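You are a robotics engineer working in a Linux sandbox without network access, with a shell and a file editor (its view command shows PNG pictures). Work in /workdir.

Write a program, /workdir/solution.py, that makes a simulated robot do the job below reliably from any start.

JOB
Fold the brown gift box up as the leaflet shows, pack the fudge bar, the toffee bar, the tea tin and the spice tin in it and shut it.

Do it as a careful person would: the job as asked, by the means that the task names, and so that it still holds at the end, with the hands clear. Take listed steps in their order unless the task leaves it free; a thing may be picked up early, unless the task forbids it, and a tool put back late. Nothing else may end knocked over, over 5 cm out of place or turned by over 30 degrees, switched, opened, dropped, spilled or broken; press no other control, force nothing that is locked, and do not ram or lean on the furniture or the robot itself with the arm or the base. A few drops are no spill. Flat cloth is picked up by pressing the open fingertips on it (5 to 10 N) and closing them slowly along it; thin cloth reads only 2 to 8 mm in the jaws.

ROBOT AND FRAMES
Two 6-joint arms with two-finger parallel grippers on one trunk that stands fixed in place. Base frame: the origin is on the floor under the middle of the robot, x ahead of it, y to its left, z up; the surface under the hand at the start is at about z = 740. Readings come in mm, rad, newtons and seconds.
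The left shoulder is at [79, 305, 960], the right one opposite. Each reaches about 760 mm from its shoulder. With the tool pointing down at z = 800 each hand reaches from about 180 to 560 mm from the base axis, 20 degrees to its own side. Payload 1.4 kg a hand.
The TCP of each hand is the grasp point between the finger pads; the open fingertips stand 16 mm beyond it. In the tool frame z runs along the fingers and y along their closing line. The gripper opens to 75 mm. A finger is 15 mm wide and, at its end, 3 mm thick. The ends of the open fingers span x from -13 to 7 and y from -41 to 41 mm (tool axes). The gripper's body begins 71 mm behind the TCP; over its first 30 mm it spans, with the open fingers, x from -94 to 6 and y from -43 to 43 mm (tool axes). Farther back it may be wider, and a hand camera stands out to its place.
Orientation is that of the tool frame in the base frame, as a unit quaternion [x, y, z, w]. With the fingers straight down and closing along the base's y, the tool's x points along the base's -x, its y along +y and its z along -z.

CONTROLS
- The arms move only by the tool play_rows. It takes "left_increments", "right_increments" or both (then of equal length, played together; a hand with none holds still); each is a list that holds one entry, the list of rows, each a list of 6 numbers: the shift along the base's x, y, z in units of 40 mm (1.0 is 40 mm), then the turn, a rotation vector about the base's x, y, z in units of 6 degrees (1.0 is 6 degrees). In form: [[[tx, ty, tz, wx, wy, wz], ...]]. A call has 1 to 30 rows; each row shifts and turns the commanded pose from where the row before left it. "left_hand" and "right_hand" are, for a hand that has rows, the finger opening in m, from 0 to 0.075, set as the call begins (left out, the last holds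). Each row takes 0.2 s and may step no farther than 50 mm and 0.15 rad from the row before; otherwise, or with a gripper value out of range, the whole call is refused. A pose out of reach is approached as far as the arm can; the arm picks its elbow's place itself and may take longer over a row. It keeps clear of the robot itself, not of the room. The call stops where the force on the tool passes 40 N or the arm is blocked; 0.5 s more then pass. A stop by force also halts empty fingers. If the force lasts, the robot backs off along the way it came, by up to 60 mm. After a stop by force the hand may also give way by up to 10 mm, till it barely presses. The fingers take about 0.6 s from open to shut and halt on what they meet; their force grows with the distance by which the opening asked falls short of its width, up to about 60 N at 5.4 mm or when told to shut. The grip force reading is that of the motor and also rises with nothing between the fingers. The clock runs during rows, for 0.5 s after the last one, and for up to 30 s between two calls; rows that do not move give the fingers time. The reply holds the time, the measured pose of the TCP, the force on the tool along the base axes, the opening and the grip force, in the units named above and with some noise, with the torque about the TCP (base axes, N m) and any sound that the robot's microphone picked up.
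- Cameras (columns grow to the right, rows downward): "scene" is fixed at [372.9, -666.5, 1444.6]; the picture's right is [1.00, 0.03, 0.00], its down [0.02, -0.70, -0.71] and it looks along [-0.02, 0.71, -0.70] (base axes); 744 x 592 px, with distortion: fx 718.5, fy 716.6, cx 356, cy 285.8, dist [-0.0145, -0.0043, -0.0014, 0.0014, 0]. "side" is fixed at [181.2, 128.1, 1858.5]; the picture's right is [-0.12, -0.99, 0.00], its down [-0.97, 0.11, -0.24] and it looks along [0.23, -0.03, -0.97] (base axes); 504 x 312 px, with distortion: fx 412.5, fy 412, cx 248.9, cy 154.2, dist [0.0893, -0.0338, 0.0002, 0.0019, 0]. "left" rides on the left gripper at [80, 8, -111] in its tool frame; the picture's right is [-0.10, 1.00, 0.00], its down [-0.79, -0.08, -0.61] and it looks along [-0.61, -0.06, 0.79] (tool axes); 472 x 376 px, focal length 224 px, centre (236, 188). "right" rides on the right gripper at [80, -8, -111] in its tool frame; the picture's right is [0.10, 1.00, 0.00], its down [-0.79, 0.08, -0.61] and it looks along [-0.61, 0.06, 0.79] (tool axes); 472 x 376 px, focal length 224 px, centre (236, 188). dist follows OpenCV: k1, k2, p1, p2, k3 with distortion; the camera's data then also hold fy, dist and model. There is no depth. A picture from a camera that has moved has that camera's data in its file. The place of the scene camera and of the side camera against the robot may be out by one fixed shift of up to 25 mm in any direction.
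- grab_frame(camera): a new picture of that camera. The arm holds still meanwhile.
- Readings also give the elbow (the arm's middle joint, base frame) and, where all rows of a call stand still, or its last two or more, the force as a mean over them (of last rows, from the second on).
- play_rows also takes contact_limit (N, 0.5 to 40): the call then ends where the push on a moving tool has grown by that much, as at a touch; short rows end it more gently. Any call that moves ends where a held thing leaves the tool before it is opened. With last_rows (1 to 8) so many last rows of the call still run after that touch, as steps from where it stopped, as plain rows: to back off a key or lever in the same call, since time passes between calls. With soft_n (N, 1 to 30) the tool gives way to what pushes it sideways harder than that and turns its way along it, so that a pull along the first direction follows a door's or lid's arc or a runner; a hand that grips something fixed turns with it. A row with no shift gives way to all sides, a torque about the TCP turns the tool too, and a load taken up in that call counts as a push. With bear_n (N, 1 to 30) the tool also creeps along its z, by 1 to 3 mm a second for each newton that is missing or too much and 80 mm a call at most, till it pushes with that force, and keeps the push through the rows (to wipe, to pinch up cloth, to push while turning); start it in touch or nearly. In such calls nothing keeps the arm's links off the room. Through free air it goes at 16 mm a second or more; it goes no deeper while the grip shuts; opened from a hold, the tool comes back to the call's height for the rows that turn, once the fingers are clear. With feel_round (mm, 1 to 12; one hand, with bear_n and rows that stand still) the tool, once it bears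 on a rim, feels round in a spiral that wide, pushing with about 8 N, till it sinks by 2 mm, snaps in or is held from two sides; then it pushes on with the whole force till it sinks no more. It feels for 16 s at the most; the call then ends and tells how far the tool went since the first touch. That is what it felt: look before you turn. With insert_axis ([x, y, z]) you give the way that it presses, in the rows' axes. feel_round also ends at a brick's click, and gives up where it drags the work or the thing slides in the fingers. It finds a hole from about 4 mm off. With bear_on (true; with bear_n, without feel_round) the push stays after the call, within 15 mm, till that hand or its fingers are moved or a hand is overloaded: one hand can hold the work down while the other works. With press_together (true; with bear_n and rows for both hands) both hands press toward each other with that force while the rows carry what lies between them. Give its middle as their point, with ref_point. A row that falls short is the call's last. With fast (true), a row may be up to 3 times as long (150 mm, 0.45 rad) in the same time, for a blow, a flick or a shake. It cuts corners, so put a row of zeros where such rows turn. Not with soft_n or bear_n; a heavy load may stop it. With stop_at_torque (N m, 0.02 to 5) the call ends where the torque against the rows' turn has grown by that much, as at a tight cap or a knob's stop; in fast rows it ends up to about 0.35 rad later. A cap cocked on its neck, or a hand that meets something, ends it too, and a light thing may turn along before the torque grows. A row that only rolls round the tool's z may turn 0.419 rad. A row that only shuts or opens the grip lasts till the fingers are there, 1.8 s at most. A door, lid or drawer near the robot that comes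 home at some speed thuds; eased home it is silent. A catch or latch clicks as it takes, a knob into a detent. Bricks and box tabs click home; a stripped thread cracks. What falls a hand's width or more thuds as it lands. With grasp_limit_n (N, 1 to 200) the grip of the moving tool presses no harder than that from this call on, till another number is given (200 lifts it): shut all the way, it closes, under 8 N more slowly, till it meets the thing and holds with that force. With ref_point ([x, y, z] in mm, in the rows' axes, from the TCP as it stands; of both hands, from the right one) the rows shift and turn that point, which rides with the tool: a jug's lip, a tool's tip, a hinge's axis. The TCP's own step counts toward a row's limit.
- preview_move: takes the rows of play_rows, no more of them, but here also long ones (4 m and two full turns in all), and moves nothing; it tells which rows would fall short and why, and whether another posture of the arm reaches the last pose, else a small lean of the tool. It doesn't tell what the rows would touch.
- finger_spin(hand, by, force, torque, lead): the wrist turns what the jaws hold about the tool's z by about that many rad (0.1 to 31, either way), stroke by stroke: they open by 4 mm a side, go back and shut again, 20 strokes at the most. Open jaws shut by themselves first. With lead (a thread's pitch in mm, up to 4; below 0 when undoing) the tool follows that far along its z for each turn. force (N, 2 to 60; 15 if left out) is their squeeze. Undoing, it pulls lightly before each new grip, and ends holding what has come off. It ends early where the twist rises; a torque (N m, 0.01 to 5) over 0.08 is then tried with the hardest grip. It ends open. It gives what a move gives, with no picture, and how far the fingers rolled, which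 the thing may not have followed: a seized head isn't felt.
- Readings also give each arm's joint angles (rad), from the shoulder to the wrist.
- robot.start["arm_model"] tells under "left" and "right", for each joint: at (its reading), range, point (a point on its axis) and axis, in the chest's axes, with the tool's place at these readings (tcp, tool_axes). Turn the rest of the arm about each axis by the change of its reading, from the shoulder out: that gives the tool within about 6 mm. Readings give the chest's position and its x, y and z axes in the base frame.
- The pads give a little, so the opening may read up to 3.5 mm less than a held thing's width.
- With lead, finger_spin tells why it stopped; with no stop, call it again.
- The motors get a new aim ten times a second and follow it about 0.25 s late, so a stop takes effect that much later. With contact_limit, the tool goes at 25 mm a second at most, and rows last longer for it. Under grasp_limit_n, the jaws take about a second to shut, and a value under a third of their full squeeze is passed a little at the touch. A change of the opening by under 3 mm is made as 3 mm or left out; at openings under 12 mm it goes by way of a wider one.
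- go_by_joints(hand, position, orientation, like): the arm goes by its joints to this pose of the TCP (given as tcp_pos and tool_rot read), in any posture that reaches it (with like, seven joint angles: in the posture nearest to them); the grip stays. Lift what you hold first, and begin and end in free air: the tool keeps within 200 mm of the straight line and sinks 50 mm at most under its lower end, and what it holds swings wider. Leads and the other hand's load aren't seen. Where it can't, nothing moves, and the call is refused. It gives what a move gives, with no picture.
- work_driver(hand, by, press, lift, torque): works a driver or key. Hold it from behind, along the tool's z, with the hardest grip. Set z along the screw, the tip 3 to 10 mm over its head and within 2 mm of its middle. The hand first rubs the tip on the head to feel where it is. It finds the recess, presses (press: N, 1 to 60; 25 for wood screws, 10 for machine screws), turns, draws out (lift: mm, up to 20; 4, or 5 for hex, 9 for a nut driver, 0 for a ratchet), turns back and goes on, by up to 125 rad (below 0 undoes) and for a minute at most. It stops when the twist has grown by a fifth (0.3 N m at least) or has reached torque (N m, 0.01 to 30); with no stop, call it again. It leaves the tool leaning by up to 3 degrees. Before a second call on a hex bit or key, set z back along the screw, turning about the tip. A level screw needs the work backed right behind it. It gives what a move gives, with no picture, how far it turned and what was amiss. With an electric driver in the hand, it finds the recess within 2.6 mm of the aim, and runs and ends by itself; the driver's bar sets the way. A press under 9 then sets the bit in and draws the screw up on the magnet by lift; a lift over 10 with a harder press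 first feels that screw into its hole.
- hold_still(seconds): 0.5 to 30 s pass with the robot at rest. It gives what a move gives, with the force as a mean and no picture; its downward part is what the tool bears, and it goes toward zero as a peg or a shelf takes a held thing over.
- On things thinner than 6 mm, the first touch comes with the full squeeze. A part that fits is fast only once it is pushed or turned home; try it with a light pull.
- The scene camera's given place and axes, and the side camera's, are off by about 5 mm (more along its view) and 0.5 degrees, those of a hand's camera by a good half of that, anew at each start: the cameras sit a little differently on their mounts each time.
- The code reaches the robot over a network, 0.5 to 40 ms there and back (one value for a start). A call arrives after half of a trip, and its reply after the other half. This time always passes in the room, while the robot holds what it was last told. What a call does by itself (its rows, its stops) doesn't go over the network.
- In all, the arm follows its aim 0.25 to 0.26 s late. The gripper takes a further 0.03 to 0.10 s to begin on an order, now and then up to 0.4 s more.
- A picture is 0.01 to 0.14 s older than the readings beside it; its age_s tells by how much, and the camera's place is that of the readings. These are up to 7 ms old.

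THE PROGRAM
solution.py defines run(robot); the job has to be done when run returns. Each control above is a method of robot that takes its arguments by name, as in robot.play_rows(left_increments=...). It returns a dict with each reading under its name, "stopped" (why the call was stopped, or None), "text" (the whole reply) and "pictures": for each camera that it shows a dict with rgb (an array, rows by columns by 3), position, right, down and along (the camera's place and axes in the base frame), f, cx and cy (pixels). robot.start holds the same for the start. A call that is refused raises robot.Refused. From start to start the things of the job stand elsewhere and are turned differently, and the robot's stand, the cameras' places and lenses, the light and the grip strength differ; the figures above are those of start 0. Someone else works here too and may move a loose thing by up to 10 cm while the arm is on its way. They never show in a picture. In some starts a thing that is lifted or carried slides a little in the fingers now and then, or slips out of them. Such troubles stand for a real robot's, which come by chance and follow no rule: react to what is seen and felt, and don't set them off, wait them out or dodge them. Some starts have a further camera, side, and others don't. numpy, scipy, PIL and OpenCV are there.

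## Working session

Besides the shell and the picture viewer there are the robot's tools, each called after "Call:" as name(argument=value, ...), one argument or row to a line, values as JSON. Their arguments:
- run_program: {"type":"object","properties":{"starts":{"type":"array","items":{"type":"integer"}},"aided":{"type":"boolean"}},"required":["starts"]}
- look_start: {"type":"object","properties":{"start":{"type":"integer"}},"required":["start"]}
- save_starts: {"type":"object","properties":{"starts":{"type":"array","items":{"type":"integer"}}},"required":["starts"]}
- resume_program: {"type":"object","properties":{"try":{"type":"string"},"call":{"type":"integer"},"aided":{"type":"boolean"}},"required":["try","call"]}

Start 0 reads:
time_s: 0.0
left_tcp_pos: [307.3, 383.9, 952.3]
left_tool_rot: [0.006, 1.0, 0.005, -0.001]
left_contact_force: [0.1, 0.1, -0.1]
left_ft_torque: [-0.01, 0.0, -0.02]
left_width: 75.1
left_grip_force: 0.1
left_joint angles: [-0.274, 0.122, 0.0, 1.806, 1.211, 1.581, -0.286]
left_elbow: [110.1, 314.1, 1222.0]
right_tcp_pos: [271.2, -7.1, 952.5]
right_tool_rot: [-0.003, 1.0, 0.003, -0.004]
right_contact_force: [0.5, 0.4, 0.0]
right_ft_torque: [0.04, -0.01, -0.02]
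right_width: 75.1
right_grip_force: 0.1
right_joint angles: [0.85, 0.457, 0.0, 1.372, 1.314, 1.562, 0.845]
right_elbow: [150.1, -196.9, 1197.0]
chest position: [-0.1, -0.0, 960.1]
chest axes: [[1.0, 0.0, 0.0], [0.0, 1.0, 0.0], [0.0, 0.0, 1.0]]
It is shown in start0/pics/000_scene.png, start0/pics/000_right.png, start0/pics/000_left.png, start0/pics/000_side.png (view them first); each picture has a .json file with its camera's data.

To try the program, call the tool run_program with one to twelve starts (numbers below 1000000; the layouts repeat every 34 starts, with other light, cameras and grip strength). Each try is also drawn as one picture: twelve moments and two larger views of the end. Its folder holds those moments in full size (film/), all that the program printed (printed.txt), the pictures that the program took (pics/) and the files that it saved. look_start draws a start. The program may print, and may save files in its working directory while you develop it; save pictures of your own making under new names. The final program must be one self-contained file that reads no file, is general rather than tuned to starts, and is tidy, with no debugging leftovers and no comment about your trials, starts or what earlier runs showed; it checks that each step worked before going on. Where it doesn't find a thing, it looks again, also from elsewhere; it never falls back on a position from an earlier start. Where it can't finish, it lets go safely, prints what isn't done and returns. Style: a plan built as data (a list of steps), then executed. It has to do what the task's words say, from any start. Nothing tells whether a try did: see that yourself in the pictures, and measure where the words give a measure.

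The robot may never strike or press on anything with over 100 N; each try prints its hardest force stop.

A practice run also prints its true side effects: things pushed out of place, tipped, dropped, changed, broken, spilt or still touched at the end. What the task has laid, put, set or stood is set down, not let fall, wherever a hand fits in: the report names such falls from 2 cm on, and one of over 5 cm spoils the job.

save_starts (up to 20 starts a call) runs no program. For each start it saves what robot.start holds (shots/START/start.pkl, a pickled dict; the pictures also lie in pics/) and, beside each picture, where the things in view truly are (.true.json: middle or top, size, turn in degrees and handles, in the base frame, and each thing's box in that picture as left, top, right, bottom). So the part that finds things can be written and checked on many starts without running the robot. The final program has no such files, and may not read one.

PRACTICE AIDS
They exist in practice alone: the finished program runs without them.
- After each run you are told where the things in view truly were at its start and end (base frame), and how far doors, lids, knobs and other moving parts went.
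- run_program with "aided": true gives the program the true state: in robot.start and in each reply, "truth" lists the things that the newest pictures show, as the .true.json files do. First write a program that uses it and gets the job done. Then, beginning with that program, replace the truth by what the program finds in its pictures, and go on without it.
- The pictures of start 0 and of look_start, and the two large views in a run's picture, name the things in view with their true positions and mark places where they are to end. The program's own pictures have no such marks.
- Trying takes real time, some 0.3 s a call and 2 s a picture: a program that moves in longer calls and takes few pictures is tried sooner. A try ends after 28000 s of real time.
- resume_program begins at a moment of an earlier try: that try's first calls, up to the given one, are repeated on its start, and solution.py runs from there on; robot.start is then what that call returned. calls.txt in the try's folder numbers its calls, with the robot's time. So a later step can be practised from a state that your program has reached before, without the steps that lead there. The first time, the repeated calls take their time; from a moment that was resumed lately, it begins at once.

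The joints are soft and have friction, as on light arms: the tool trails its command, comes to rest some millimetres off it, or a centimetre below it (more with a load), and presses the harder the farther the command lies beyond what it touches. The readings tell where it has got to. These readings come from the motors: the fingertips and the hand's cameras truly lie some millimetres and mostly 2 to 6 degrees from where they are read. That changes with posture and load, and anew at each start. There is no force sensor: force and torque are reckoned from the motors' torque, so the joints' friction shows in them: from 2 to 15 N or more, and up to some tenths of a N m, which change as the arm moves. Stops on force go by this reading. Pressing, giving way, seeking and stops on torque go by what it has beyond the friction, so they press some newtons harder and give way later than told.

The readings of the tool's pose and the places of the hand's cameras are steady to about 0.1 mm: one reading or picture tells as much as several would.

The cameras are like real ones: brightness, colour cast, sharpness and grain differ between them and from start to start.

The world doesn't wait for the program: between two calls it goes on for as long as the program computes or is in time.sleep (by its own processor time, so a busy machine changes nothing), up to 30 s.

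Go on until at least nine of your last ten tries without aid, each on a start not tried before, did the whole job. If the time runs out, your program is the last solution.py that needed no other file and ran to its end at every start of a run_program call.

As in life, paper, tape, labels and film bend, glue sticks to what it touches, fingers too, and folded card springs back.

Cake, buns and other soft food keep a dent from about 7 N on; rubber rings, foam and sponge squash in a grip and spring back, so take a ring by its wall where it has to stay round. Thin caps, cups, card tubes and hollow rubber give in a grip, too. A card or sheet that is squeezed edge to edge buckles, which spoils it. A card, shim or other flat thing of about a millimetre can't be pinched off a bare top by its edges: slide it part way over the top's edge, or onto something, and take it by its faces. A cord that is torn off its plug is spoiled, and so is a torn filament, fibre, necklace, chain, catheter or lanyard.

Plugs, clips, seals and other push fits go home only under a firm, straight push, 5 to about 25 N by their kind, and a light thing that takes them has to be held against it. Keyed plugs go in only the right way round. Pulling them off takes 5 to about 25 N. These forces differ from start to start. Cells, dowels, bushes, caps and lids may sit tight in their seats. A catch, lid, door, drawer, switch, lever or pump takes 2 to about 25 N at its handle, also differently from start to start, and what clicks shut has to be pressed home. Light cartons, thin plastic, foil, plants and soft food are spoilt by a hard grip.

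```bash
cd /workdir; ls -laR . | head -50; cat start0/pics/*.json; nproc; free -g
```

```text
.:
total 16
drwxr-xr-x  4 agent agent 4096 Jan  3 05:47 .
drwxr-xr-x 22 root  root  4096 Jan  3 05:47 ..
drwxr-xr-x  2 agent agent 4096 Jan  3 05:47 pics
drwxr-xr-x  3 agent agent 4096 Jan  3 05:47 start0

./pics:
total 8
drwxr-xr-x 2 agent agent 4096 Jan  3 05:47 .
drwxr-xr-x 4 agent agent 4096 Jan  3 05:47 ..

./start0:
total 12
drwxr-xr-x 3 agent agent 4096 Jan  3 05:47 .
drwxr-xr-x 4 agent agent 4096 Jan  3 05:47 ..
drwxr-xr-x 2 agent agent 4096 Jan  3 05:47 pics

./start0/pics:
total 1440
drwxr-xr-x 2 agent agent   4096 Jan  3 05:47 .
drwxr-xr-x 3 agent agent   4096 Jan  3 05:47 ..
-rw-r--r-- 1 agent agent    195 Jan  1  1970 000_left.json
-rw-r--r-- 1 agent agent 284908 Jan  1  1970 000_left.png
-rw-r--r-- 1 agent agent    195 Jan  1  1970 000_right.json
-rw-r--r-- 1 agent agent 242679 Jan  1  1970 000_right.png
-rw-r--r-- 1 agent agent    274 Jan  1  1970 000_scene.json
-rw-r--r-- 1 agent agent 676443 Jan  1  1970 000_scene.png
-rw-r--r-- 1 agent agent    275 Jan  1  1970 000_side.json
-rw-r--r-- 1 agent agent 236547 Jan  1  1970 000_side.png
{"position": [226.8, 391.2, 1063.1], "right": [0.1103, 0.9939, 0.0106], "down": [0.7865, -0.0938, 0.6104], "along": [0.6077, -0.059, -0.792], "f": 223.9, "cx": 236.0, "cy": 188.0, "age_s": 0.041}{"position": [190.9, -16.7, 1064.9], "right": [-0.1039, 0.9946, 0.0059], "down": [0.7898, 0.079, 0.6082], "along": [0.6045, 0.0679, -0.7937], "f": 223.9, "cx": 236.0, "cy": 188.0, "age_s": 0.014}{"position": [372.9, -666.5, 1444.6], "right": [0.9995, 0.032, 0.0], "down": [0.0224, -0.699, -0.7148], "along": [-0.0229, 0.7144, -0.6993], "f": 718.5, "cx": 356.0, "cy": 285.8, "fy": 716.6, "dist": [-0.0145, -0.0043, -0.0014, 0.0014, 0], "model": "radial",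 "age_s": 0.084}{"position": [181.2, 128.1, 1858.5], "right": [-0.1151, -0.9934, 0.0], "down": [-0.9654, 0.1119, -0.2355], "along": [0.2339, -0.0271, -0.9719], "f": 412.5, "cx": 248.9, "cy": 154.2, "fy": 412.0, "dist": [0.0893, -0.0338, 0.0002, 0.0019, 0], "model": "radial", "age_s": 0.037}2
               total        used        free      shared  buff/cache   available
Mem:               3           0           3           0           0           3
Swap:              0           0           0
```

View /workdir/start0/pics/000_scene.png

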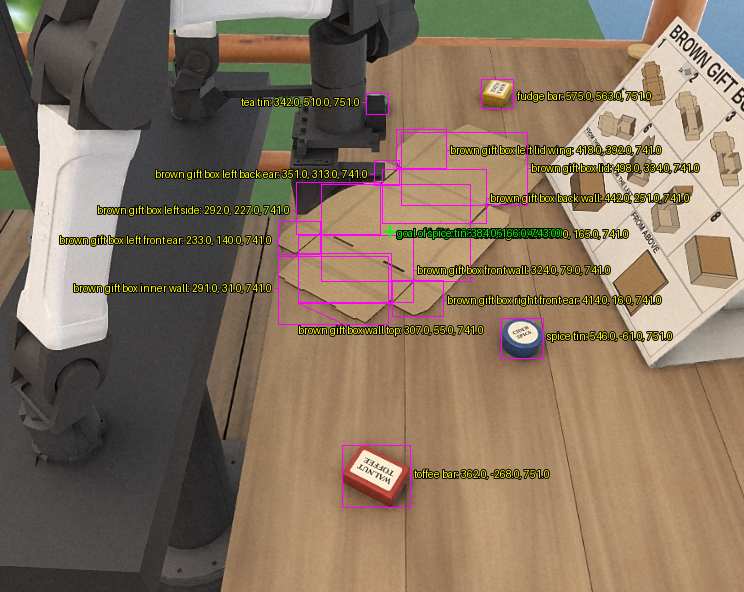

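View /workdir/start0/pics/000_right.png

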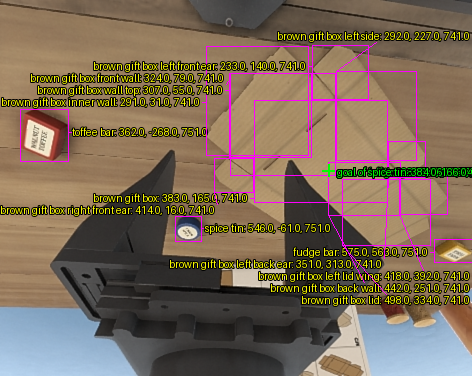

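View /workdir/start0/pics/000_left.png

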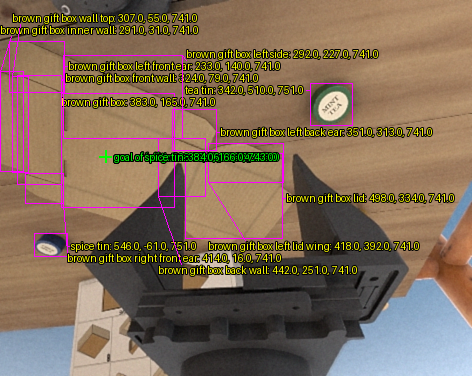

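View /workdir/start0/pics/000_side.png

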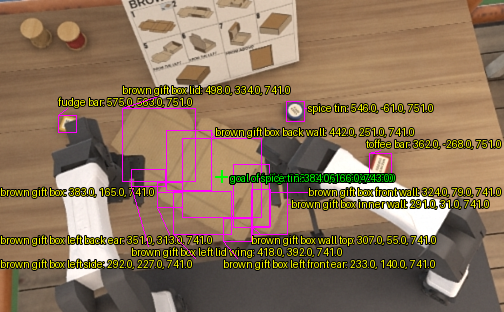

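Call:
save_starts(
  starts=[0,1,2,3,4,5,6,7,8,9,10,11,12,13,14,15,16,17,18,19],
)

```text
shots/0: start.pkl, pics/000_scene.true.json, pics/000_right.true.json, pics/000_left.true.json, pics/000_side.true.json
shots/1: start.pkl, pics/000_scene.true.json, pics/000_right.true.json, pics/000_left.true.json, pics/000_side.true.json
shots/2: start.pkl, pics/000_scene.true.json, pics/000_right.true.json, pics/000_left.true.json, pics/000_side.true.json
shots/3: start.pkl, pics/000_scene.true.json, pics/000_right.true.json, pics/000_left.true.json, pics/000_side.true.json
shots/4: start.pkl, pics/000_scene.true.json, pics/000_right.true.json, pics/000_left.true.json, pics/000_side.true.json
shots/5: start.pkl, pics/000_scene.true.json, pics/000_right.true.json, pics/000_left.true.json, pics/000_side.true.json
shots/6: start.pkl, pics/000_scene.true.json, pics/000_right.true.json, pics/000_left.true.json, pics/000_side.true.json
shots/7: start.pkl, pics/000_scene.true.json, pics/000_right.true.json, pics/000_left.true.json, pics/000_side.true.json
shots/8: start.pkl, pics/000_scene.true.json, pics/000_right.true.json, pics/000_left.true.json, pics/000_side.true.json
shots/9: start.pkl, pics/000_scene.true.json, pics/000_right.true.json, pics/000_left.true.json, pics/000_side.true.json
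shots/10: start.pkl, pics/000_scene.true.json, pics/000_right.true.json, pics/000_left.true.json, pics/000_side.true.json
shots/11: start.pkl, pics/000_scene.true.json, pics/000_right.true.json, pics/000_left.true.json, pics/000_side.true.json
shots/12: start.pkl, pics/000_scene.true.json, pics/000_right.true.json, pics/000_left.true.json, pics/000_side.true.json
shots/13: start.pkl, pics/000_scene.true.json, pics/000_right.true.json, pics/000_left.true.json, pics/000_side.true.json
shots/14: start.pkl, pics/000_scene.true.json, pics/000_right.true.json, pics/000_left.true.json, pics/000_side.true.json
shots/15: start.pkl, pics/000_scene.true.json, pics/000_right.true.json, pics/000_left.true.json, pics/000_side.true.json
shots/16: start.pkl, pics/000_scene.true.json, pics/000_right.true.json, pics/000_left.true.json, pics/000_side.true.json
shots/17: start.pkl, pics/000_scene.true.json, pics/000_right.true.json, pics/000_left.true.json, pics/000_side.true.json
shots/18: start.pkl, pics/000_scene.true.json, pics/000_right.true.json, pics/000_left.true.json, pics/000_side.true.json
shots/19: start.pkl, pics/000_scene.true.json, pics/000_right.true.json, pics/000_left.true.json, pics/000_side.true.json
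```

```bash
cd /workdir; ls shots/0/pics; python3 -c "
import pickle,json
s=pickle.load(open('shots/0/start.pkl','rb'))
for k,v in s.items():
    if k=='pictures':
        for c,p in v.items(): print(c,{a:(b if a!='rgb' else b.shape) for a,b in p.items()})
    else: print(k,v)
"; cat shots/0/pics/000_scene.true.json; python3 -V; pip list 2>/dev/null
```

```text
000_left.json
000_left.png
000_left.true.json
000_right.json
000_right.png
000_right.true.json
000_scene.json
000_scene.png
000_scene.true.json
000_side.json
000_side.png
000_side.true.json
stopped None
text time_s: 0.0
left_tcp_pos: [307.3, 383.9, 952.3]
left_tool_rot: [0.006, 1.0, 0.005, -0.001]
left_contact_force: [0.1, 0.1, -0.1]
left_ft_torque: [-0.01, 0.0, -0.02]
left_width: 75.1
left_grip_force: 0.1
left_joint angles: [-0.274, 0.122, 0.0, 1.806, 1.211, 1.581, -0.286]
left_elbow: [110.1, 314.1, 1222.0]
right_tcp_pos: [271.2, -7.1, 952.5]
right_tool_rot: [-0.003, 1.0, 0.003, -0.004]
right_contact_force: [0.5, 0.4, 0.0]
right_ft_torque: [0.04, -0.01, -0.02]
right_width: 75.1
right_grip_force: 0.1
right_joint angles: [0.85, 0.457, 0.0, 1.372, 1.314, 1.562, 0.845]
right_elbow: [150.1, -196.9, 1197.0]
chest position: [-0.1, -0.0, 960.1]
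chest axes: [[1.0, 0.0, 0.0], [0.0, 1.0, 0.0], [0.0, 0.0, 1.0]]
time_s 0.0
left_tcp_pos [307.3, 383.9, 952.3]
left_tool_rot [0.006, 1.0, 0.005, -0.001]
left_contact_force [0.1, 0.1, -0.1]
left_ft_torque [-0.01, 0.0, -0.02]
left_width 75.1
left_grip_force 0.1
left_joint angles [-0.274, 0.122, 0.0, 1.806, 1.211, 1.581, -0.286]
left_elbow [110.1, 314.1, 1222.0]
right_tcp_pos [271.2, -7.1, 952.5]
right_tool_rot [-0.003, 1.0, 0.003, -0.004]
right_contact_force [0.5, 0.4, 0.0]
right_ft_torque [0.04, -0.01, -0.02]
right_width 75.1
right_grip_force 0.1
right_joint angles [0.85, 0.457, 0.0, 1.372, 1.314, 1.562, 0.845]
right_elbow [150.1, -196.9, 1197.0]
chest position [-0.1, -0.0, 960.1]
chest axes [[1.0, 0.0, 0.0], [0.0, 1.0, 0.0], [0.0, 0.0, 1.0]]
scene {'position': array([ 372.9, -666.5, 1444.6]), 'right': array([0.9995, 0.032 , 0.    ]), 'down': array([ 0.0224, -0.699 , -0.7148]), 'along': array([-0.0229,  0.7144, -0.6993]), 'f': 718.5, 'cx': 356.0, 'cy': 285.8, 'fy': 716.6, 'dist': array([-0.0145, -0.0043, -0.0014,  0.0014,  0.    ]), 'model': 'radial', 'age_s': 0.084, 'rgb': (592, 744, 3)}
right {'position': array([ 190.9,  -16.7, 1064.9]), 'right': array([-0.1039,  0.9946,  0.0059]), 'down': array([0.7898, 0.079 , 0.6082]), 'along': array([ 0.6045,  0.0679, -0.7937]), 'f': 223.9, 'cx': 236.0, 'cy': 188.0, 'age_s': 0.014, 'rgb': (376, 472, 3)}
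left {'position': array([ 226.8,  391.2, 1063.1]), 'right': array([0.1103, 0.9939, 0.0106]), 'down': array([ 0.7865, -0.0938,  0.6104]), 'along': array([ 0.6077, -0.059 , -0.792 ]), 'f': 223.9, 'cx': 236.0, 'cy': 188.0, 'age_s': 0.041, 'rgb': (376, 472, 3)}
side {'position': array([ 181.2,  128.1, 1858.5]), 'right': array([-0.1151, -0.9934,  0.    ]), 'down': array([-0.9654,  0.1119, -0.2355]), 'along': array([ 0.2339, -0.0271, -0.9719]), 'f': 412.5, 'cx': 248.9, 'cy': 154.2, 'fy': 412.0, 'dist': array([ 0.0893, -0.0338,  0.0002,  0.0019,  0.    ]), 'model': 'radial', 'age_s': 0.037, 'rgb': (312, 504, 3)}
arm_model {'left': {'at': [-0.27332, 0.1227, 0.0, 1.80642, 1.21126, 1.58162, -0.28588], 'range': [[-2.58309, 3.01942], [-1.53589, 2.05949], [0.0, 0.0], [0.03491, 3.05433], [-1.53589, 1.53589], [0.03491, 3.10669], [-2.05949, 2.05949]], 'point': [[60.0, 300.0, -40.9], [79.3, 305.4, 0.0], [79.3, 305.4, 0.0], [110.4, 314.1, 262.0], [351.6, 381.7, 232.3], [389.7, 392.4, 158.3], [351.6, 382.1, 123.0]], 'axis': [[0.0, 0.0, -1.0], [-0.2699, 0.9629, 0.0], [0.0, 0.0, 0.0], [-0.2699, 0.9629, 0.0], [-0.2699, 0.9629, 0.0], [0.9629, 0.2699, 0.0013], [0.0016, -0.0108, 0.9999]], 'slides': [False, False, False, False, False, False, False], 'tcp': [307.4, 384.1, -7.9], 'tool_axes': [[-0.9999, 0.0126, 0.0018], [0.0126, 0.9999, 0.0108], [-0.0016, 0.0108, -0.9999]]}, 'right': {'at': [0.85067, 0.45675, 0.0, 1.37131, 1.31353, 1.56259, 0.84404], 'range': [[-2.58309, 3.01942], [-1.53589, 2.05949], [0.0, 0.0], [0.03491, 3.05433], [-1.53589, 1.53589], [0.03491, 3.10669], [-2.05949, 2.05949]], 'point': [[60.0, -300.0, -40.9], [73.2, -284.9, 0.0], [73.2, -284.9, 0.0], [150.0, -197.4, 236.9], [316.3, -7.8, 232.6], [342.3, 21.8, 158.6], [316.1, -7.7, 123.3]], 'axis': [[0.0, 0.0, 1.0], [-0.7518, 0.6594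, 0.0], [0.0, 0.0, 0.0], [-0.7518, 0.6594, 0.0], [-0.7518, 0.6594, 0.0], [-0.6594, -0.7518, 0.0001], [-0.0062, 0.0053, -1.0]], 'slides': [False, False, False, False, False, False, False], 'tcp': [271.2, -7.3, -7.4], 'tool_axes': [[-1.0, -0.0066, 0.0062], [-0.0066, 1.0, 0.0053], [-0.0062, 0.0053, -1.0]]}}
{"time_s": 0.0, "things": [{"name": "brown gift box", "centre": [383.0, 165.0, 741.0], "size": [168.0, 158.0, 3.0], "yaw": -34.0, "tilt": 0, "foot_top_z": [740.0, 743.0], "box": [321, 184, 470, 281]}, {"name": "fudge bar", "centre": [575.0, 563.0, 751.0], "size": [62.0, 44.0, 22.0], "yaw": -112.0, "tilt": 0, "foot_top_z": [740.0, 762.0], "box": [481, 79, 513, 108]}, {"name": "brown gift box inside", "top": [384.0, 166.0, 743.0], "size": [141.0, 121.0], "yaw": -34.0}, {"name": "toffee bar", "centre": [362.0, -268.0, 751.0], "size": [62.0, 44.0, 22.0], "yaw": 152.0, "tilt": 0, "foot_top_z": [740.0, 762.0], "box": [342, 445, 410, 507]}, {"name": "tea tin", "centre": [342.0, 510.0, 751.0], "size": [51.0, 51.0, 23.0], "yaw": 132.0, "tilt": 0, "foot_top_z": [740.0, 763.0], "box": [366, 93, 388, 114]}, {"name": "spice tin", "centre": [546.0, -61.0, 751.0], "size": [51.0, 51.0, 23.0], "yaw": 29.0, "tilt": 0, "foot_top_z": [740.0, 763.0], "box": [501, 318, 543, 358]}, {"name": "brown gift box inner wall", "centre": [291.0, 31.0, 741.0], "handles": [[281.0, 17.0, 741.0]], "moves": "turns", "axis": [-0.82, 0.57, 0.0], "pivot": [305.0, 52.0, 741.0], "now": -0.0, "shut_open": [90.0, 0.0], "box": [278, 256, 388, 324]}, {"name": "brown gift box wall top", "centre": [307.0, 55.0, 741.0], "moves": "turns", "axis": [-0.82, 0.57, 0.0], "pivot": [309.0, 58.0, 741.0], "now": -0.0, "shut_open": [90.0, 0.0], "box": [298, 253, 391, 303]}, {"name": "brown gift box left back ear", "centre": [351.0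, 313.0, 741.0], "handles": [[372.0, 325.0, 741.0]], "moves": "turns", "axis": [0.82, -0.57, 0.0], "pivot": [335.0, 290.0, 741.0], "now": 0.0, "shut_open": [90.0, 0.0], "box": [374, 160, 399, 185]}, {"name": "brown gift box front wall", "centre": [324.0, 79.0, 741.0], "moves": "turns", "axis": [-0.82, 0.57, 0.0], "pivot": [338.0, 100.0, 741.0], "now": -0.0, "shut_open": [90.0, 0.0], "box": [298, 235, 413, 302]}, {"name": "brown gift box left lid wing", "centre": [418.0, 392.0, 741.0], "handles": [[412.0, 411.0, 741.0]], "moves": "turns", "axis": [0.57, 0.82, 0.0], "pivot": [433.0, 379.0, 741.0], "now": 0.0, "shut_open": [90.0, 0.0], "box": [396, 129, 446, 168]}, {"name": "brown gift box right front ear", "centre": [414.0, 16.0, 741.0], "handles": [[397.0, 0.0, 741.0]], "moves": "turns", "axis": [-0.82, 0.57, 0.0], "pivot": [431.0, 40.0, 741.0], "now": -0.0, "shut_open": [90.0, 0.0], "box": [392, 280, 443, 316]}, {"name": "brown gift box left front ear", "centre": [233.0, 140.0, 741.0], "handles": [[229.0, 116.0, 741.0]], "moves": "turns", "axis": [-0.82, 0.57, 0.0], "pivot": [249.0, 165.0, 741.0], "now": -0.0, "shut_open": [90.0, 0.0], "box": [278, 221, 320, 254]}, {"name": "brown gift box left side", "centre": [292.0, 227.0, 741.0], "moves": "turns", "axis": [0.57, 0.82, 0.0], "pivot": [314.0, 212.0, 741.0], "now": -0.0, "shut_open": [90.0, 0.0], "box": [296, 182, 380, 234]}, {"name": "brown gift box back wall", "centre": [442.0, 251.0, 741.0], "moves": "turns", "axis": [0.82, -0.57, 0.0], "pivot": [428.0, 230.0, 741.0], "now": -0.0, "shut_open": [90.0, 0.0], "box": [382, 169, 486, 223]}, {"name": "brown gift box lid", "centre": [498.0, 334.0, 741.0], "moves": "turns", "axis": [0.82, -0.57, 0.0], "pivot": [456.0, 272.0, 741.0], "now": 0.0, "shut_open": [90.0, 0.0], "box":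 [401, 132, 527, 205]}]}Python 3.13.15
```

View /workdir/shots/0/pics/000_scene.png

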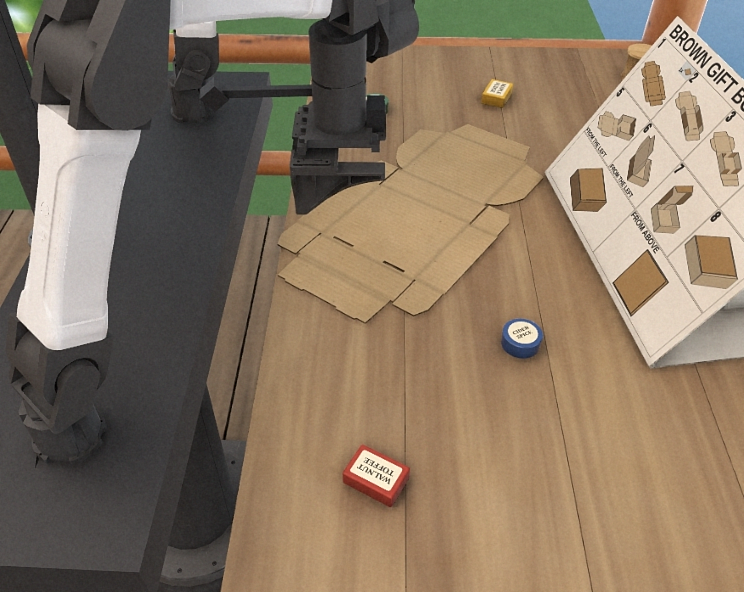

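Call:
save_starts(
  starts=[20,21,22,23,24,25,26,27,28,29,30,31,32,33],
)

```text
shots/20: start.pkl, pics/000_scene.true.json, pics/000_right.true.json, pics/000_left.true.json, pics/000_side.true.json
shots/21: start.pkl, pics/000_scene.true.json, pics/000_right.true.json, pics/000_left.true.json, pics/000_side.true.json
shots/22: start.pkl, pics/000_scene.true.json, pics/000_right.true.json, pics/000_left.true.json, pics/000_side.true.json
shots/23: start.pkl, pics/000_scene.true.json, pics/000_right.true.json, pics/000_left.true.json, pics/000_side.true.json
shots/24: start.pkl, pics/000_scene.true.json, pics/000_right.true.json, pics/000_left.true.json, pics/000_side.true.json
shots/25: start.pkl, pics/000_scene.true.json, pics/000_right.true.json, pics/000_left.true.json, pics/000_side.true.json
shots/26: start.pkl, pics/000_scene.true.json, pics/000_right.true.json, pics/000_left.true.json, pics/000_side.true.json
shots/27: start.pkl, pics/000_scene.true.json, pics/000_right.true.json, pics/000_left.true.json, pics/000_side.true.json
shots/28: start.pkl, pics/000_scene.true.json, pics/000_right.true.json, pics/000_left.true.json, pics/000_side.true.json
shots/29: start.pkl, pics/000_scene.true.json, pics/000_right.true.json, pics/000_left.true.json, pics/000_side.true.json
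shots/30: start.pkl, pics/000_scene.true.json, pics/000_right.true.json, pics/000_left.true.json, pics/000_side.true.json
shots/31: start.pkl, pics/000_scene.true.json, pics/000_right.true.json, pics/000_left.true.json, pics/000_side.true.json
shots/32: start.pkl, pics/000_scene.true.json, pics/000_right.true.json, pics/000_left.true.json, pics/000_side.true.json
shots/33: start.pkl, pics/000_scene.true.json, pics/000_right.true.json, pics/000_left.true.json, pics/000_side.true.json
```

```bash
cd /workdir; mkdir -p tools tmp; cat > tools/mont.py <<'E'
import sys,cv2,numpy as np
def mont(files,out,cols=3,scale=1.0,labels=None):
    ims=[cv2.imread(f) if isinstance(f,str) else f for f in files]
    ims=[cv2.resize(i,None,fx=scale,fy=scale,interpolation=cv2.INTER_AREA if scale<1 else cv2.INTER_CUBIC) for i in ims]
    h=max(i.shape[0] for i in ims);w=max(i.shape[1] for i in ims)
    rows=(len(ims)+cols-1)//cols
    M=np.zeros((rows*h,cols*w,3),np.uint8)
    for k,i in enumerate(ims):
        r,c=divmod(k,cols)
        M[r*h:r*h+i.shape[0],c*w:c*w+i.shape[1]]=i
        t=labels[k] if labels else (files[k][-28:] if isinstance(files[k],str) else str(k))
        cv2.putText(M,t,(c*w+3,r*h+12),0,0.42,(0,255,255),1)
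    cv2.imwrite(out,M)
if __name__=='__main__':
    mont(sys.argv[4:],sys.argv[1],int(sys.argv[2]),float(sys.argv[3]))
E
python3 tools/mont.py tmp/m.png 4 0.55 $(for i in $(seq 1 12); do echo shots/$i/pics/000_scene.png; done)
python3 - <<'E'
import json,glob
for s in range(20):
    T={}
    for f in glob.glob(f'shots/{s}/pics/*.true.json'):
        for t in json.load(open(f))['things']: T[t['name']]=t
    b=T['brown gift box']
    print(s,b['centre'],b['size'],b['yaw'],T.get('brown gift box inside',{}).get('size'),[(n,t['centre'][:2],t['size']) for n,t in T.items() if 'gift' not in n])
E
```

```text
0 [383.0, 165.0, 741.0] [168.0, 158.0, 3.0] -34.0 [141.0, 121.0] [('fudge bar', [575.0, 563.0], [62.0, 44.0, 22.0]), ('toffee bar', [362.0, -268.0], [62.0, 44.0, 22.0]), ('tea tin', [342.0, 510.0], [51.0, 51.0, 23.0]), ('spice tin', [546.0, -61.0], [51.0, 51.0, 23.0])]
1 [458.0, -47.0, 741.0] [168.0, 158.0, 3.0] 164.0 [141.0, 121.0] [('fudge bar', [434.0, 311.0], [62.0, 44.0, 22.0]), ('toffee bar', [523.0, -346.0], [62.0, 44.0, 22.0]), ('tea tin', [653.0, 342.0], [51.0, 51.0, 23.0]), ('spice tin', [677.0, -462.0], [51.0, 51.0, 23.0])]
2 [421.0, 43.0, 741.0] [168.0, 158.0, 3.0] 151.0 [141.0, 121.0] [('fudge bar', [523.0, 282.0], [62.0, 44.0, 22.0]), ('toffee bar', [469.0, -391.0], [62.0, 44.0, 22.0]), ('tea tin', [349.0, 321.0], [51.0, 51.0, 23.0]), ('spice tin', [268.0, -333.0], [51.0, 51.0, 23.0])]
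3 [462.0, 22.0, 741.0] [168.0, 158.0, 3.0] 156.0 [141.0, 121.0] [('fudge bar', [470.0, 487.0], [62.0, 44.0, 22.0]), ('toffee bar', [231.0, -288.0], [62.0, 44.0, 22.0]), ('tea tin', [396.0, 354.0], [51.0, 51.0, 23.0]), ('spice tin', [506.0, -376.0], [51.0, 51.0, 23.0])]
4 [339.0, 127.0, 741.0] [168.0, 158.0, 3.0] 154.0 [141.0, 121.0] [('fudge bar', [376.0, 493.0], [62.0, 44.0, 22.0]), ('toffee bar', [472.0, -189.0], [62.0, 44.0, 22.0]), ('tea tin', [523.0, 450.0], [51.0, 51.0, 23.0]), ('spice tin', [418.0, -327.0], [51.0, 51.0, 23.0])]
5 [489.0, 120.0, 741.0] [168.0, 158.0, 3.0] -32.0 [141.0, 121.0] [('fudge bar', [473.0, 496.0], [62.0, 44.0, 22.0]), ('toffee bar', [409.0, -186.0], [62.0, 44.0, 22.0]), ('tea tin', [424.0, 387.0], [51.0, 51.0, 23.0]), ('spice tin', [551.0, -314.0], [51.0, 51.0, 23.0])]
6 [408.0, -57.0, 741.0] [168.0, 158.0, 3.0] -20.0 [141.0, 121.0] [('fudge bar', [543.0, 381.0], [62.0, 44.0, 22.0]), ('toffee bar', [337.0, -446.0], [62.0, 44.0, 22.0]), ('tea tin', [266.0, 134.0], [51.0, 51.0, 23.0]), ('spice tin', [412.0, -334.0], [51.0, 51.0, 23.0])]
7 [481.0, -55.0, 741.0] [168.0, 158.0, 3.0] 30.0 [141.0, 121.0] [('fudge bar', [610.0, 298.0], [62.0, 44.0, 22.0]), ('toffee bar', [407.0, -373.0], [62.0, 44.0, 22.0]), ('tea tin', [431.0, 411.0], [51.0, 51.0, 23.0]), ('spice tin', [439.0, -282.0], [51.0, 51.0, 23.0])]
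8 [443.0, 122.0, 741.0] [168.0, 158.0, 3.0] 18.0 [141.0, 121.0] [('fudge bar', [390.0, 560.0], [62.0, 44.0, 22.0]), ('toffee bar', [482.0, -229.0], [62.0, 44.0, 22.0]), ('tea tin', [482.0, 494.0], [51.0, 51.0, 23.0]), ('spice tin', [469.0, -140.0], [51.0, 51.0, 23.0])]
9 [439.0, 117.0, 741.0] [168.0, 158.0, 3.0] 164.0 [141.0, 121.0] [('fudge bar', [443.0, 497.0], [62.0, 44.0, 22.0]), ('toffee bar', [547.0, -190.0], [62.0, 44.0, 22.0]), ('tea tin', [572.0, 417.0], [51.0, 51.0, 23.0]), ('spice tin', [453.0, -269.0], [51.0, 51.0, 23.0])]
10 [396.0, 134.0, 741.0] [168.0, 158.0, 3.0] 5.0 [141.0, 121.0] [('fudge bar', [525.0, 446.0], [62.0, 44.0, 22.0]), ('toffee bar', [386.0, -196.0], [62.0, 44.0, 22.0]), ('tea tin', [316.0, 513.0], [51.0, 51.0, 23.0]), ('spice tin', [367.0, -388.0], [51.0, 51.0, 23.0])]
11 [453.0, 37.0, 741.0] [168.0, 158.0, 3.0] -153.0 [141.0, 121.0] [('fudge bar', [328.0, 367.0], [62.0, 44.0, 22.0]), ('toffee bar', [347.0, -279.0], [62.0, 44.0, 22.0]), ('tea tin', [450.0, 433.0], [51.0, 51.0, 23.0]), ('spice tin', [282.0, -441.0], [51.0, 51.0, 23.0])]
12 [460.0, 65.0, 741.0] [168.0, 158.0, 3.0] 143.0 [141.0, 121.0] [('fudge bar', [503.0, 307.0], [62.0, 44.0, 22.0]), ('toffee bar', [711.0, -298.0], [62.0, 44.0, 22.0]), ('tea tin', [629.0, 309.0], [51.0, 51.0, 23.0]), ('spice tin', [515.0, -340.0], [51.0, 51.0, 23.0])]
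13 [456.0, 40.0, 741.0] [168.0, 158.0, 3.0] -44.0 [141.0, 121.0] [('fudge bar', [650.0, 379.0], [62.0, 44.0, 22.0]), ('toffee bar', [365.0, -286.0], [62.0, 44.0, 22.0]), ('tea tin', [437.0, 303.0], [51.0, 51.0, 23.0]), ('spice tin', [550.0, -225.0], [51.0, 51.0, 23.0])]
14 [468.0, -61.0, 741.0] [168.0, 158.0, 3.0] 145.0 [141.0, 121.0] [('fudge bar', [551.0, 259.0], [62.0, 44.0, 22.0]), ('toffee bar', [445.0, -437.0], [62.0, 44.0, 22.0]), ('tea tin', [422.0, 381.0], [51.0, 51.0, 23.0]), ('spice tin', [279.0, -388.0], [51.0, 51.0, 23.0])]
15 [549.0, 63.0, 741.0] [168.0, 158.0, 3.0] 25.0 [141.0, 121.0] [('fudge bar', [437.0, 422.0], [62.0, 44.0, 22.0]), ('toffee bar', [390.0, -151.0], [62.0, 44.0, 22.0]), ('tea tin', [615.0, 491.0], [51.0, 51.0, 23.0]), ('spice tin', [478.0, -276.0], [51.0, 51.0, 23.0])]
16 [434.0, -24.0, 741.0] [168.0, 158.0, 3.0] -7.0 [141.0, 121.0] [('fudge bar', [488.0, 325.0], [62.0, 44.0, 22.0]), ('toffee bar', [454.0, -302.0], [62.0, 44.0, 22.0]), ('tea tin', [492.0, 403.0], [51.0, 51.0, 23.0]), ('spice tin', [334.0, -289.0], [51.0, 51.0, 23.0])]
17 [385.0, 202.0, 741.0] [168.0, 158.0, 3.0] 150.0 [141.0, 121.0] [('fudge bar', [375.0, 422.0], [62.0, 44.0, 22.0]), ('toffee bar', [291.0, -214.0], [62.0, 44.0, 22.0]), ('tea tin', [279.0, 452.0], [51.0, 51.0, 23.0]), ('spice tin', [353.0, -451.0], [51.0, 51.0, 23.0])]
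18 [452.0, -73.0, 741.0] [168.0, 158.0, 3.0] -165.0 [141.0, 121.0] [('fudge bar', [564.0, 143.0], [62.0, 44.0, 22.0]), ('toffee bar', [315.0, -590.0], [62.0, 44.0, 22.0]), ('tea tin', [370.0, 235.0], [51.0, 51.0, 23.0]), ('spice tin', [342.0, -382.0], [51.0, 51.0, 23.0])]
19 [469.0, -20.0, 741.0] [168.0, 158.0, 3.0] 148.0 [141.0, 121.0] [('fudge bar', [361.0, 397.0], [62.0, 44.0, 22.0]), ('toffee bar', [453.0, -414.0], [62.0, 44.0, 22.0]), ('tea tin', [483.0, 259.0], [51.0, 51.0, 23.0]), ('spice tin', [586.0, -231.0], [51.0, 51.0, 23.0])]
```

View /workdir/tmp/m.png

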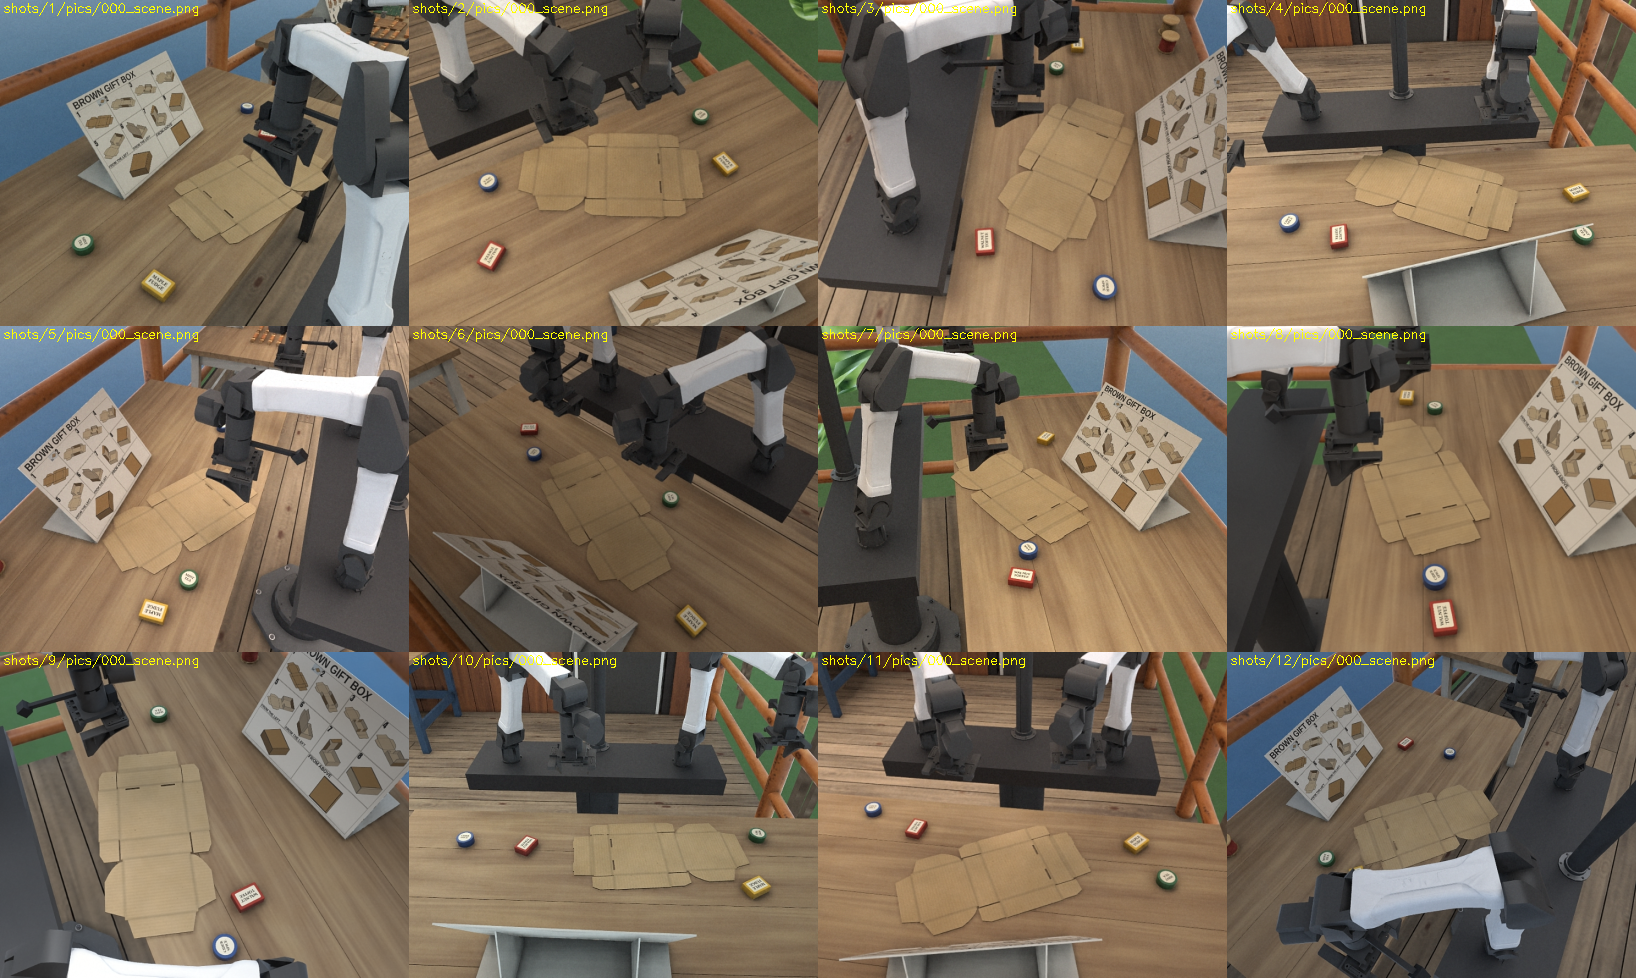

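```bash
cd /workdir; python3 tools/mont.py tmp/m.png 6 0.4 $(for i in $(seq 13 33); do echo shots/$i/pics/000_scene.png; done)
python3 - <<'E'
import json,glob,pickle
for s in range(34):
    T={}
    for f in glob.glob(f'shots/{s}/pics/*.true.json'):
        for t in json.load(open(f))['things']: T[t['name']]=t
    b=T['brown gift box']
    S=pickle.load(open(f'shots/{s}/start.pkl','rb'))
    print(s,[int(v) for v in b['centre']],b['yaw'],[[int(v) for v in T[n]['centre'][:2]] if n in T else None for n in ('fudge bar','toffee bar','tea tin','spice tin')],[int(v) for v in S['left_tcp_pos']],[int(v) for v in S['right_tcp_pos']],S['chest position'][2],'side' in S['pictures'],S['pictures']['scene']['position'].round(), S['pictures']['left']['f'])
names=set()
for f in glob.glob('shots/*/pics/*.true.json'):
    for t in json.load(open(f))['things']: names.add(t['name'])
print(names)
E
```

```text
0 [383, 165, 741] -34.0 [[575, 563], [362, -268], [342, 510], [546, -61]] [307, 383, 952] [271, -7, 952] 960.1 True [ 373. -666. 1445.] 223.9
1 [458, -47, 741] 164.0 [[434, 311], [523, -346], [653, 342], [677, -462]] [263, 69, 1013] [308, -546, 952] 960.1 True [  94.  598. 1428.] 223.9
2 [421, 43, 741] 151.0 [[523, 282], [469, -391], [349, 321], [268, -333]] [319, 104, 952] [309, -118, 951] 960.0 True [ 819. -262. 1622.] 223.9
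3 [462, 22, 741] 156.0 [[470, 487], [231, -288], [396, 354], [506, -376]] [338, 199, 952] [254, -94, 1006] 960.2 True [ 323. -651. 1559.] 223.9
4 [339, 127, 741] 154.0 [[376, 493], [472, -189], [523, 450], [418, -327]] [323, 229, 1002] [377, -440, 950] 960.0 True [1046.  -20. 1510.] 223.9
5 [489, 120, 741] -32.0 [[473, 496], [409, -186], [424, 387], [551, -314]] [327, 219, 987] [293, -415, 979] 959.9 True [ 272.  748. 1490.] 223.9
6 [408, -57, 741] -20.0 [[543, 381], [337, -446], [266, 134], [412, -334]] [318, 100, 953] [318, -232, 952] 959.9 True [ 885.  416. 1606.] 223.9
7 [481, -55, 741] 30.0 [[610, 298], [407, -373], [431, 411], [439, -282]] [267, 455, 1005] [310, -121, 952] 960.0 True [  289. -1126.  1570.] 223.9
8 [443, 122, 741] 18.0 [[390, 560], [482, -229], [482, 494], [469, -140]] [367, 314, 952] [271, -10, 952] 960.0 True [ 448. -607. 1422.] 223.9
9 [439, 117, 741] 164.0 [[443, 497], [547, -190], [572, 417], [453, -269]] [331, 216, 952] [370, -453, 951] 959.9 True [ 272. -490. 1667.] 223.9
10 [396, 134, 741] 5.0 [[525, 446], [386, -196], [316, 513], [367, -388]] [208, 513, 983] [268, -52, 952] 960.0 True [1170.   68. 1492.] 223.9
11 [453, 37, 741] -153.0 [[328, 367], [347, -279], [450, 433], [282, -441]] [292, 164, 990] [306, -132, 952] 959.9 True [1128.  106. 1586.] 223.9
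12 [460, 65, 741] 143.0 [[503, 307], [711, -298], [629, 309], [515, -340]] [257, 474, 985] [271, -455, 949] 959.9 True [ 123.  537. 1604.] 223.9
13 [456, 40, 741] -44.0 [[650, 379], [365, -286], [437, 303], [550, -225]] [286, 172, 1013] [312, -113, 952] 959.9 True [ 514.  698. 1462.] 223.9
14 [468, -61, 741] 145.0 [[551, 259], [445, -437], [422, 381], [279, -388]] [281, 438, 986] [344, -191, 950] 960.1 True [ 305.  651. 1539.] 223.9
15 [549, 63, 741] 25.0 [[437, 422], [390, -151], [615, 491], [478, -276]] [321, 231, 951] [363, -469, 950] 959.9 True [1194. -355. 1421.] 223.9
16 [434, -24, 741] -7.0 [[488, 325], [454, -302], [492, 403], [334, -289]] [293, 157, 972] [313, -109, 952] 959.9 True [ 580.  778. 1341.] 223.9
17 [385, 202, 741] 150.0 [[375, 422], [291, -214], [279, 452], [353, -451]] [312, 242, 1001] [273, -14, 951] 960.1 True [ 831. -381. 1606.] 223.9
18 [452, -73, 741] -165.0 [[564, 143], [315, -590], [370, 235], [342, -382]] [324, 76, 954] [317, -275, 952] 959.9 True [ 682.  576. 1457.] 223.9
19 [469, -20, 741] 148.0 [[361, 397], [453, -414], [483, 259], [586, -231]] [264, 459, 978] [350, -178, 951] 959.9 True [ 158.  533. 1600.] 223.9
20 [459, 28, 741] 48.0 [[487, 278], [346, -325], [353, 413], [557, -270]] [286, 172, 988] [314, -109, 976] 960.0 True [ 158. -681. 1400.] 223.9
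21 [532, 31, 741] 156.0 [[437, 340], [411, -438], [367, 173], [700, -419]] [310, 122, 996] [285, -171, 1009] 960.0 True [ 454.  583. 1641.] 223.9
22 [440, 135, 741] -6.0 [[446, 559], [464, -282], [564, 519], [589, -371]] [296, 261, 952] [293, -409, 951] 960.0 True [ 725.  838. 1483.] 223.9
23 [448, -107, 741] 131.0 [[370, 169], [633, -474], [560, 312], [479, -371]] [292, 420, 1002] [279, -570, 953] 960.1 True [ 779. -812. 1390.] 223.9
24 [443, -66, 741] -18.0 [[248, 272], [227, 3], [239, 129], [407, -312]] [305, 140, 1019] [285, -171, 1019] 960.2 True [  46.  940. 1572.] 223.9
25 [471, -63, 741] 176.0 [[666, 297], [664, -343], [347, 211], [379, -465]] [322, 97, 952] [329, -216, 952] 959.8 True [ 161. 1006. 1513.] 223.9
26 [348, -187, 741] 35.0 [[336, 348], [555, -441], [432, 145], [475, -520]] [273, 22, 953] [197, -518, 1026] 959.8 True [ 758.  676. 1404.] 223.9
27 [421, -4, 741] -18.0 [[394, 432], [358, -247], [482, 534], [613, -233]] [300, 149, 973] [320, -93, 952] 960.0 True [ 230.  745. 1597.] 223.9
28 [527, -128, 741] -13.0 [[509, 274], [545, -390], [387, 255], [543, -512]] [267, 56, 953] [310, -242, 973] 960.1 True [ 450.  652. 1367.] 223.9
29 [509, 11, 741] -159.0 [[394, 327], [450, -472], [601, 456], [397, -260]] [346, 183, 951] [262, -76, 979] 960.1 True [  -41. -1004.  1594.] 223.9
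30 [481, -158, 741] 25.0 [[454, 221], [404, -383], [366, 258], [684, -438]] [268, 38, 954] [220, -506, 1011] 960.1 True [ 382. -779. 1501.] 223.9
31 [443, -77, 741] -156.0 [[290, 290], [432, -444], [267, 110], [526, -572]] [265, 58, 1007] [310, -243, 1023] 960.1 True [ 328.  610. 1473.] 223.9
32 [392, 22, 741] 170.0 [[337, 372], [591, -284], [390, 271], [385, -361]] [312, 112, 953] [303, -139, 995] 960.1 True [1212.  238. 1876.] 223.9
33 [447, -149, 741] 17.0 [[290, 205], [212, -143], [267, 280], [227, -434]] [273, 21, 953] [382, -243, 952] 959.9 True [ 851. -135. 1612.] 223.9
{'brown gift box', 'fudge bar', 'brown gift box lid', 'brown gift box right lid wing', 'tea tin', 'brown gift box wall top', 'brown gift box lid flap', 'brown gift box right back ear', 'brown gift box right side', 'spice tin', 'brown gift box inside', 'toffee bar', 'brown gift box left front ear', 'brown gift box inner wall', 'brown gift box right front ear', 'brown gift box front wall', 'brown gift box back wall', 'brown gift box left lid wing', 'brown gift box left side', 'brown gift box left back ear'}
```

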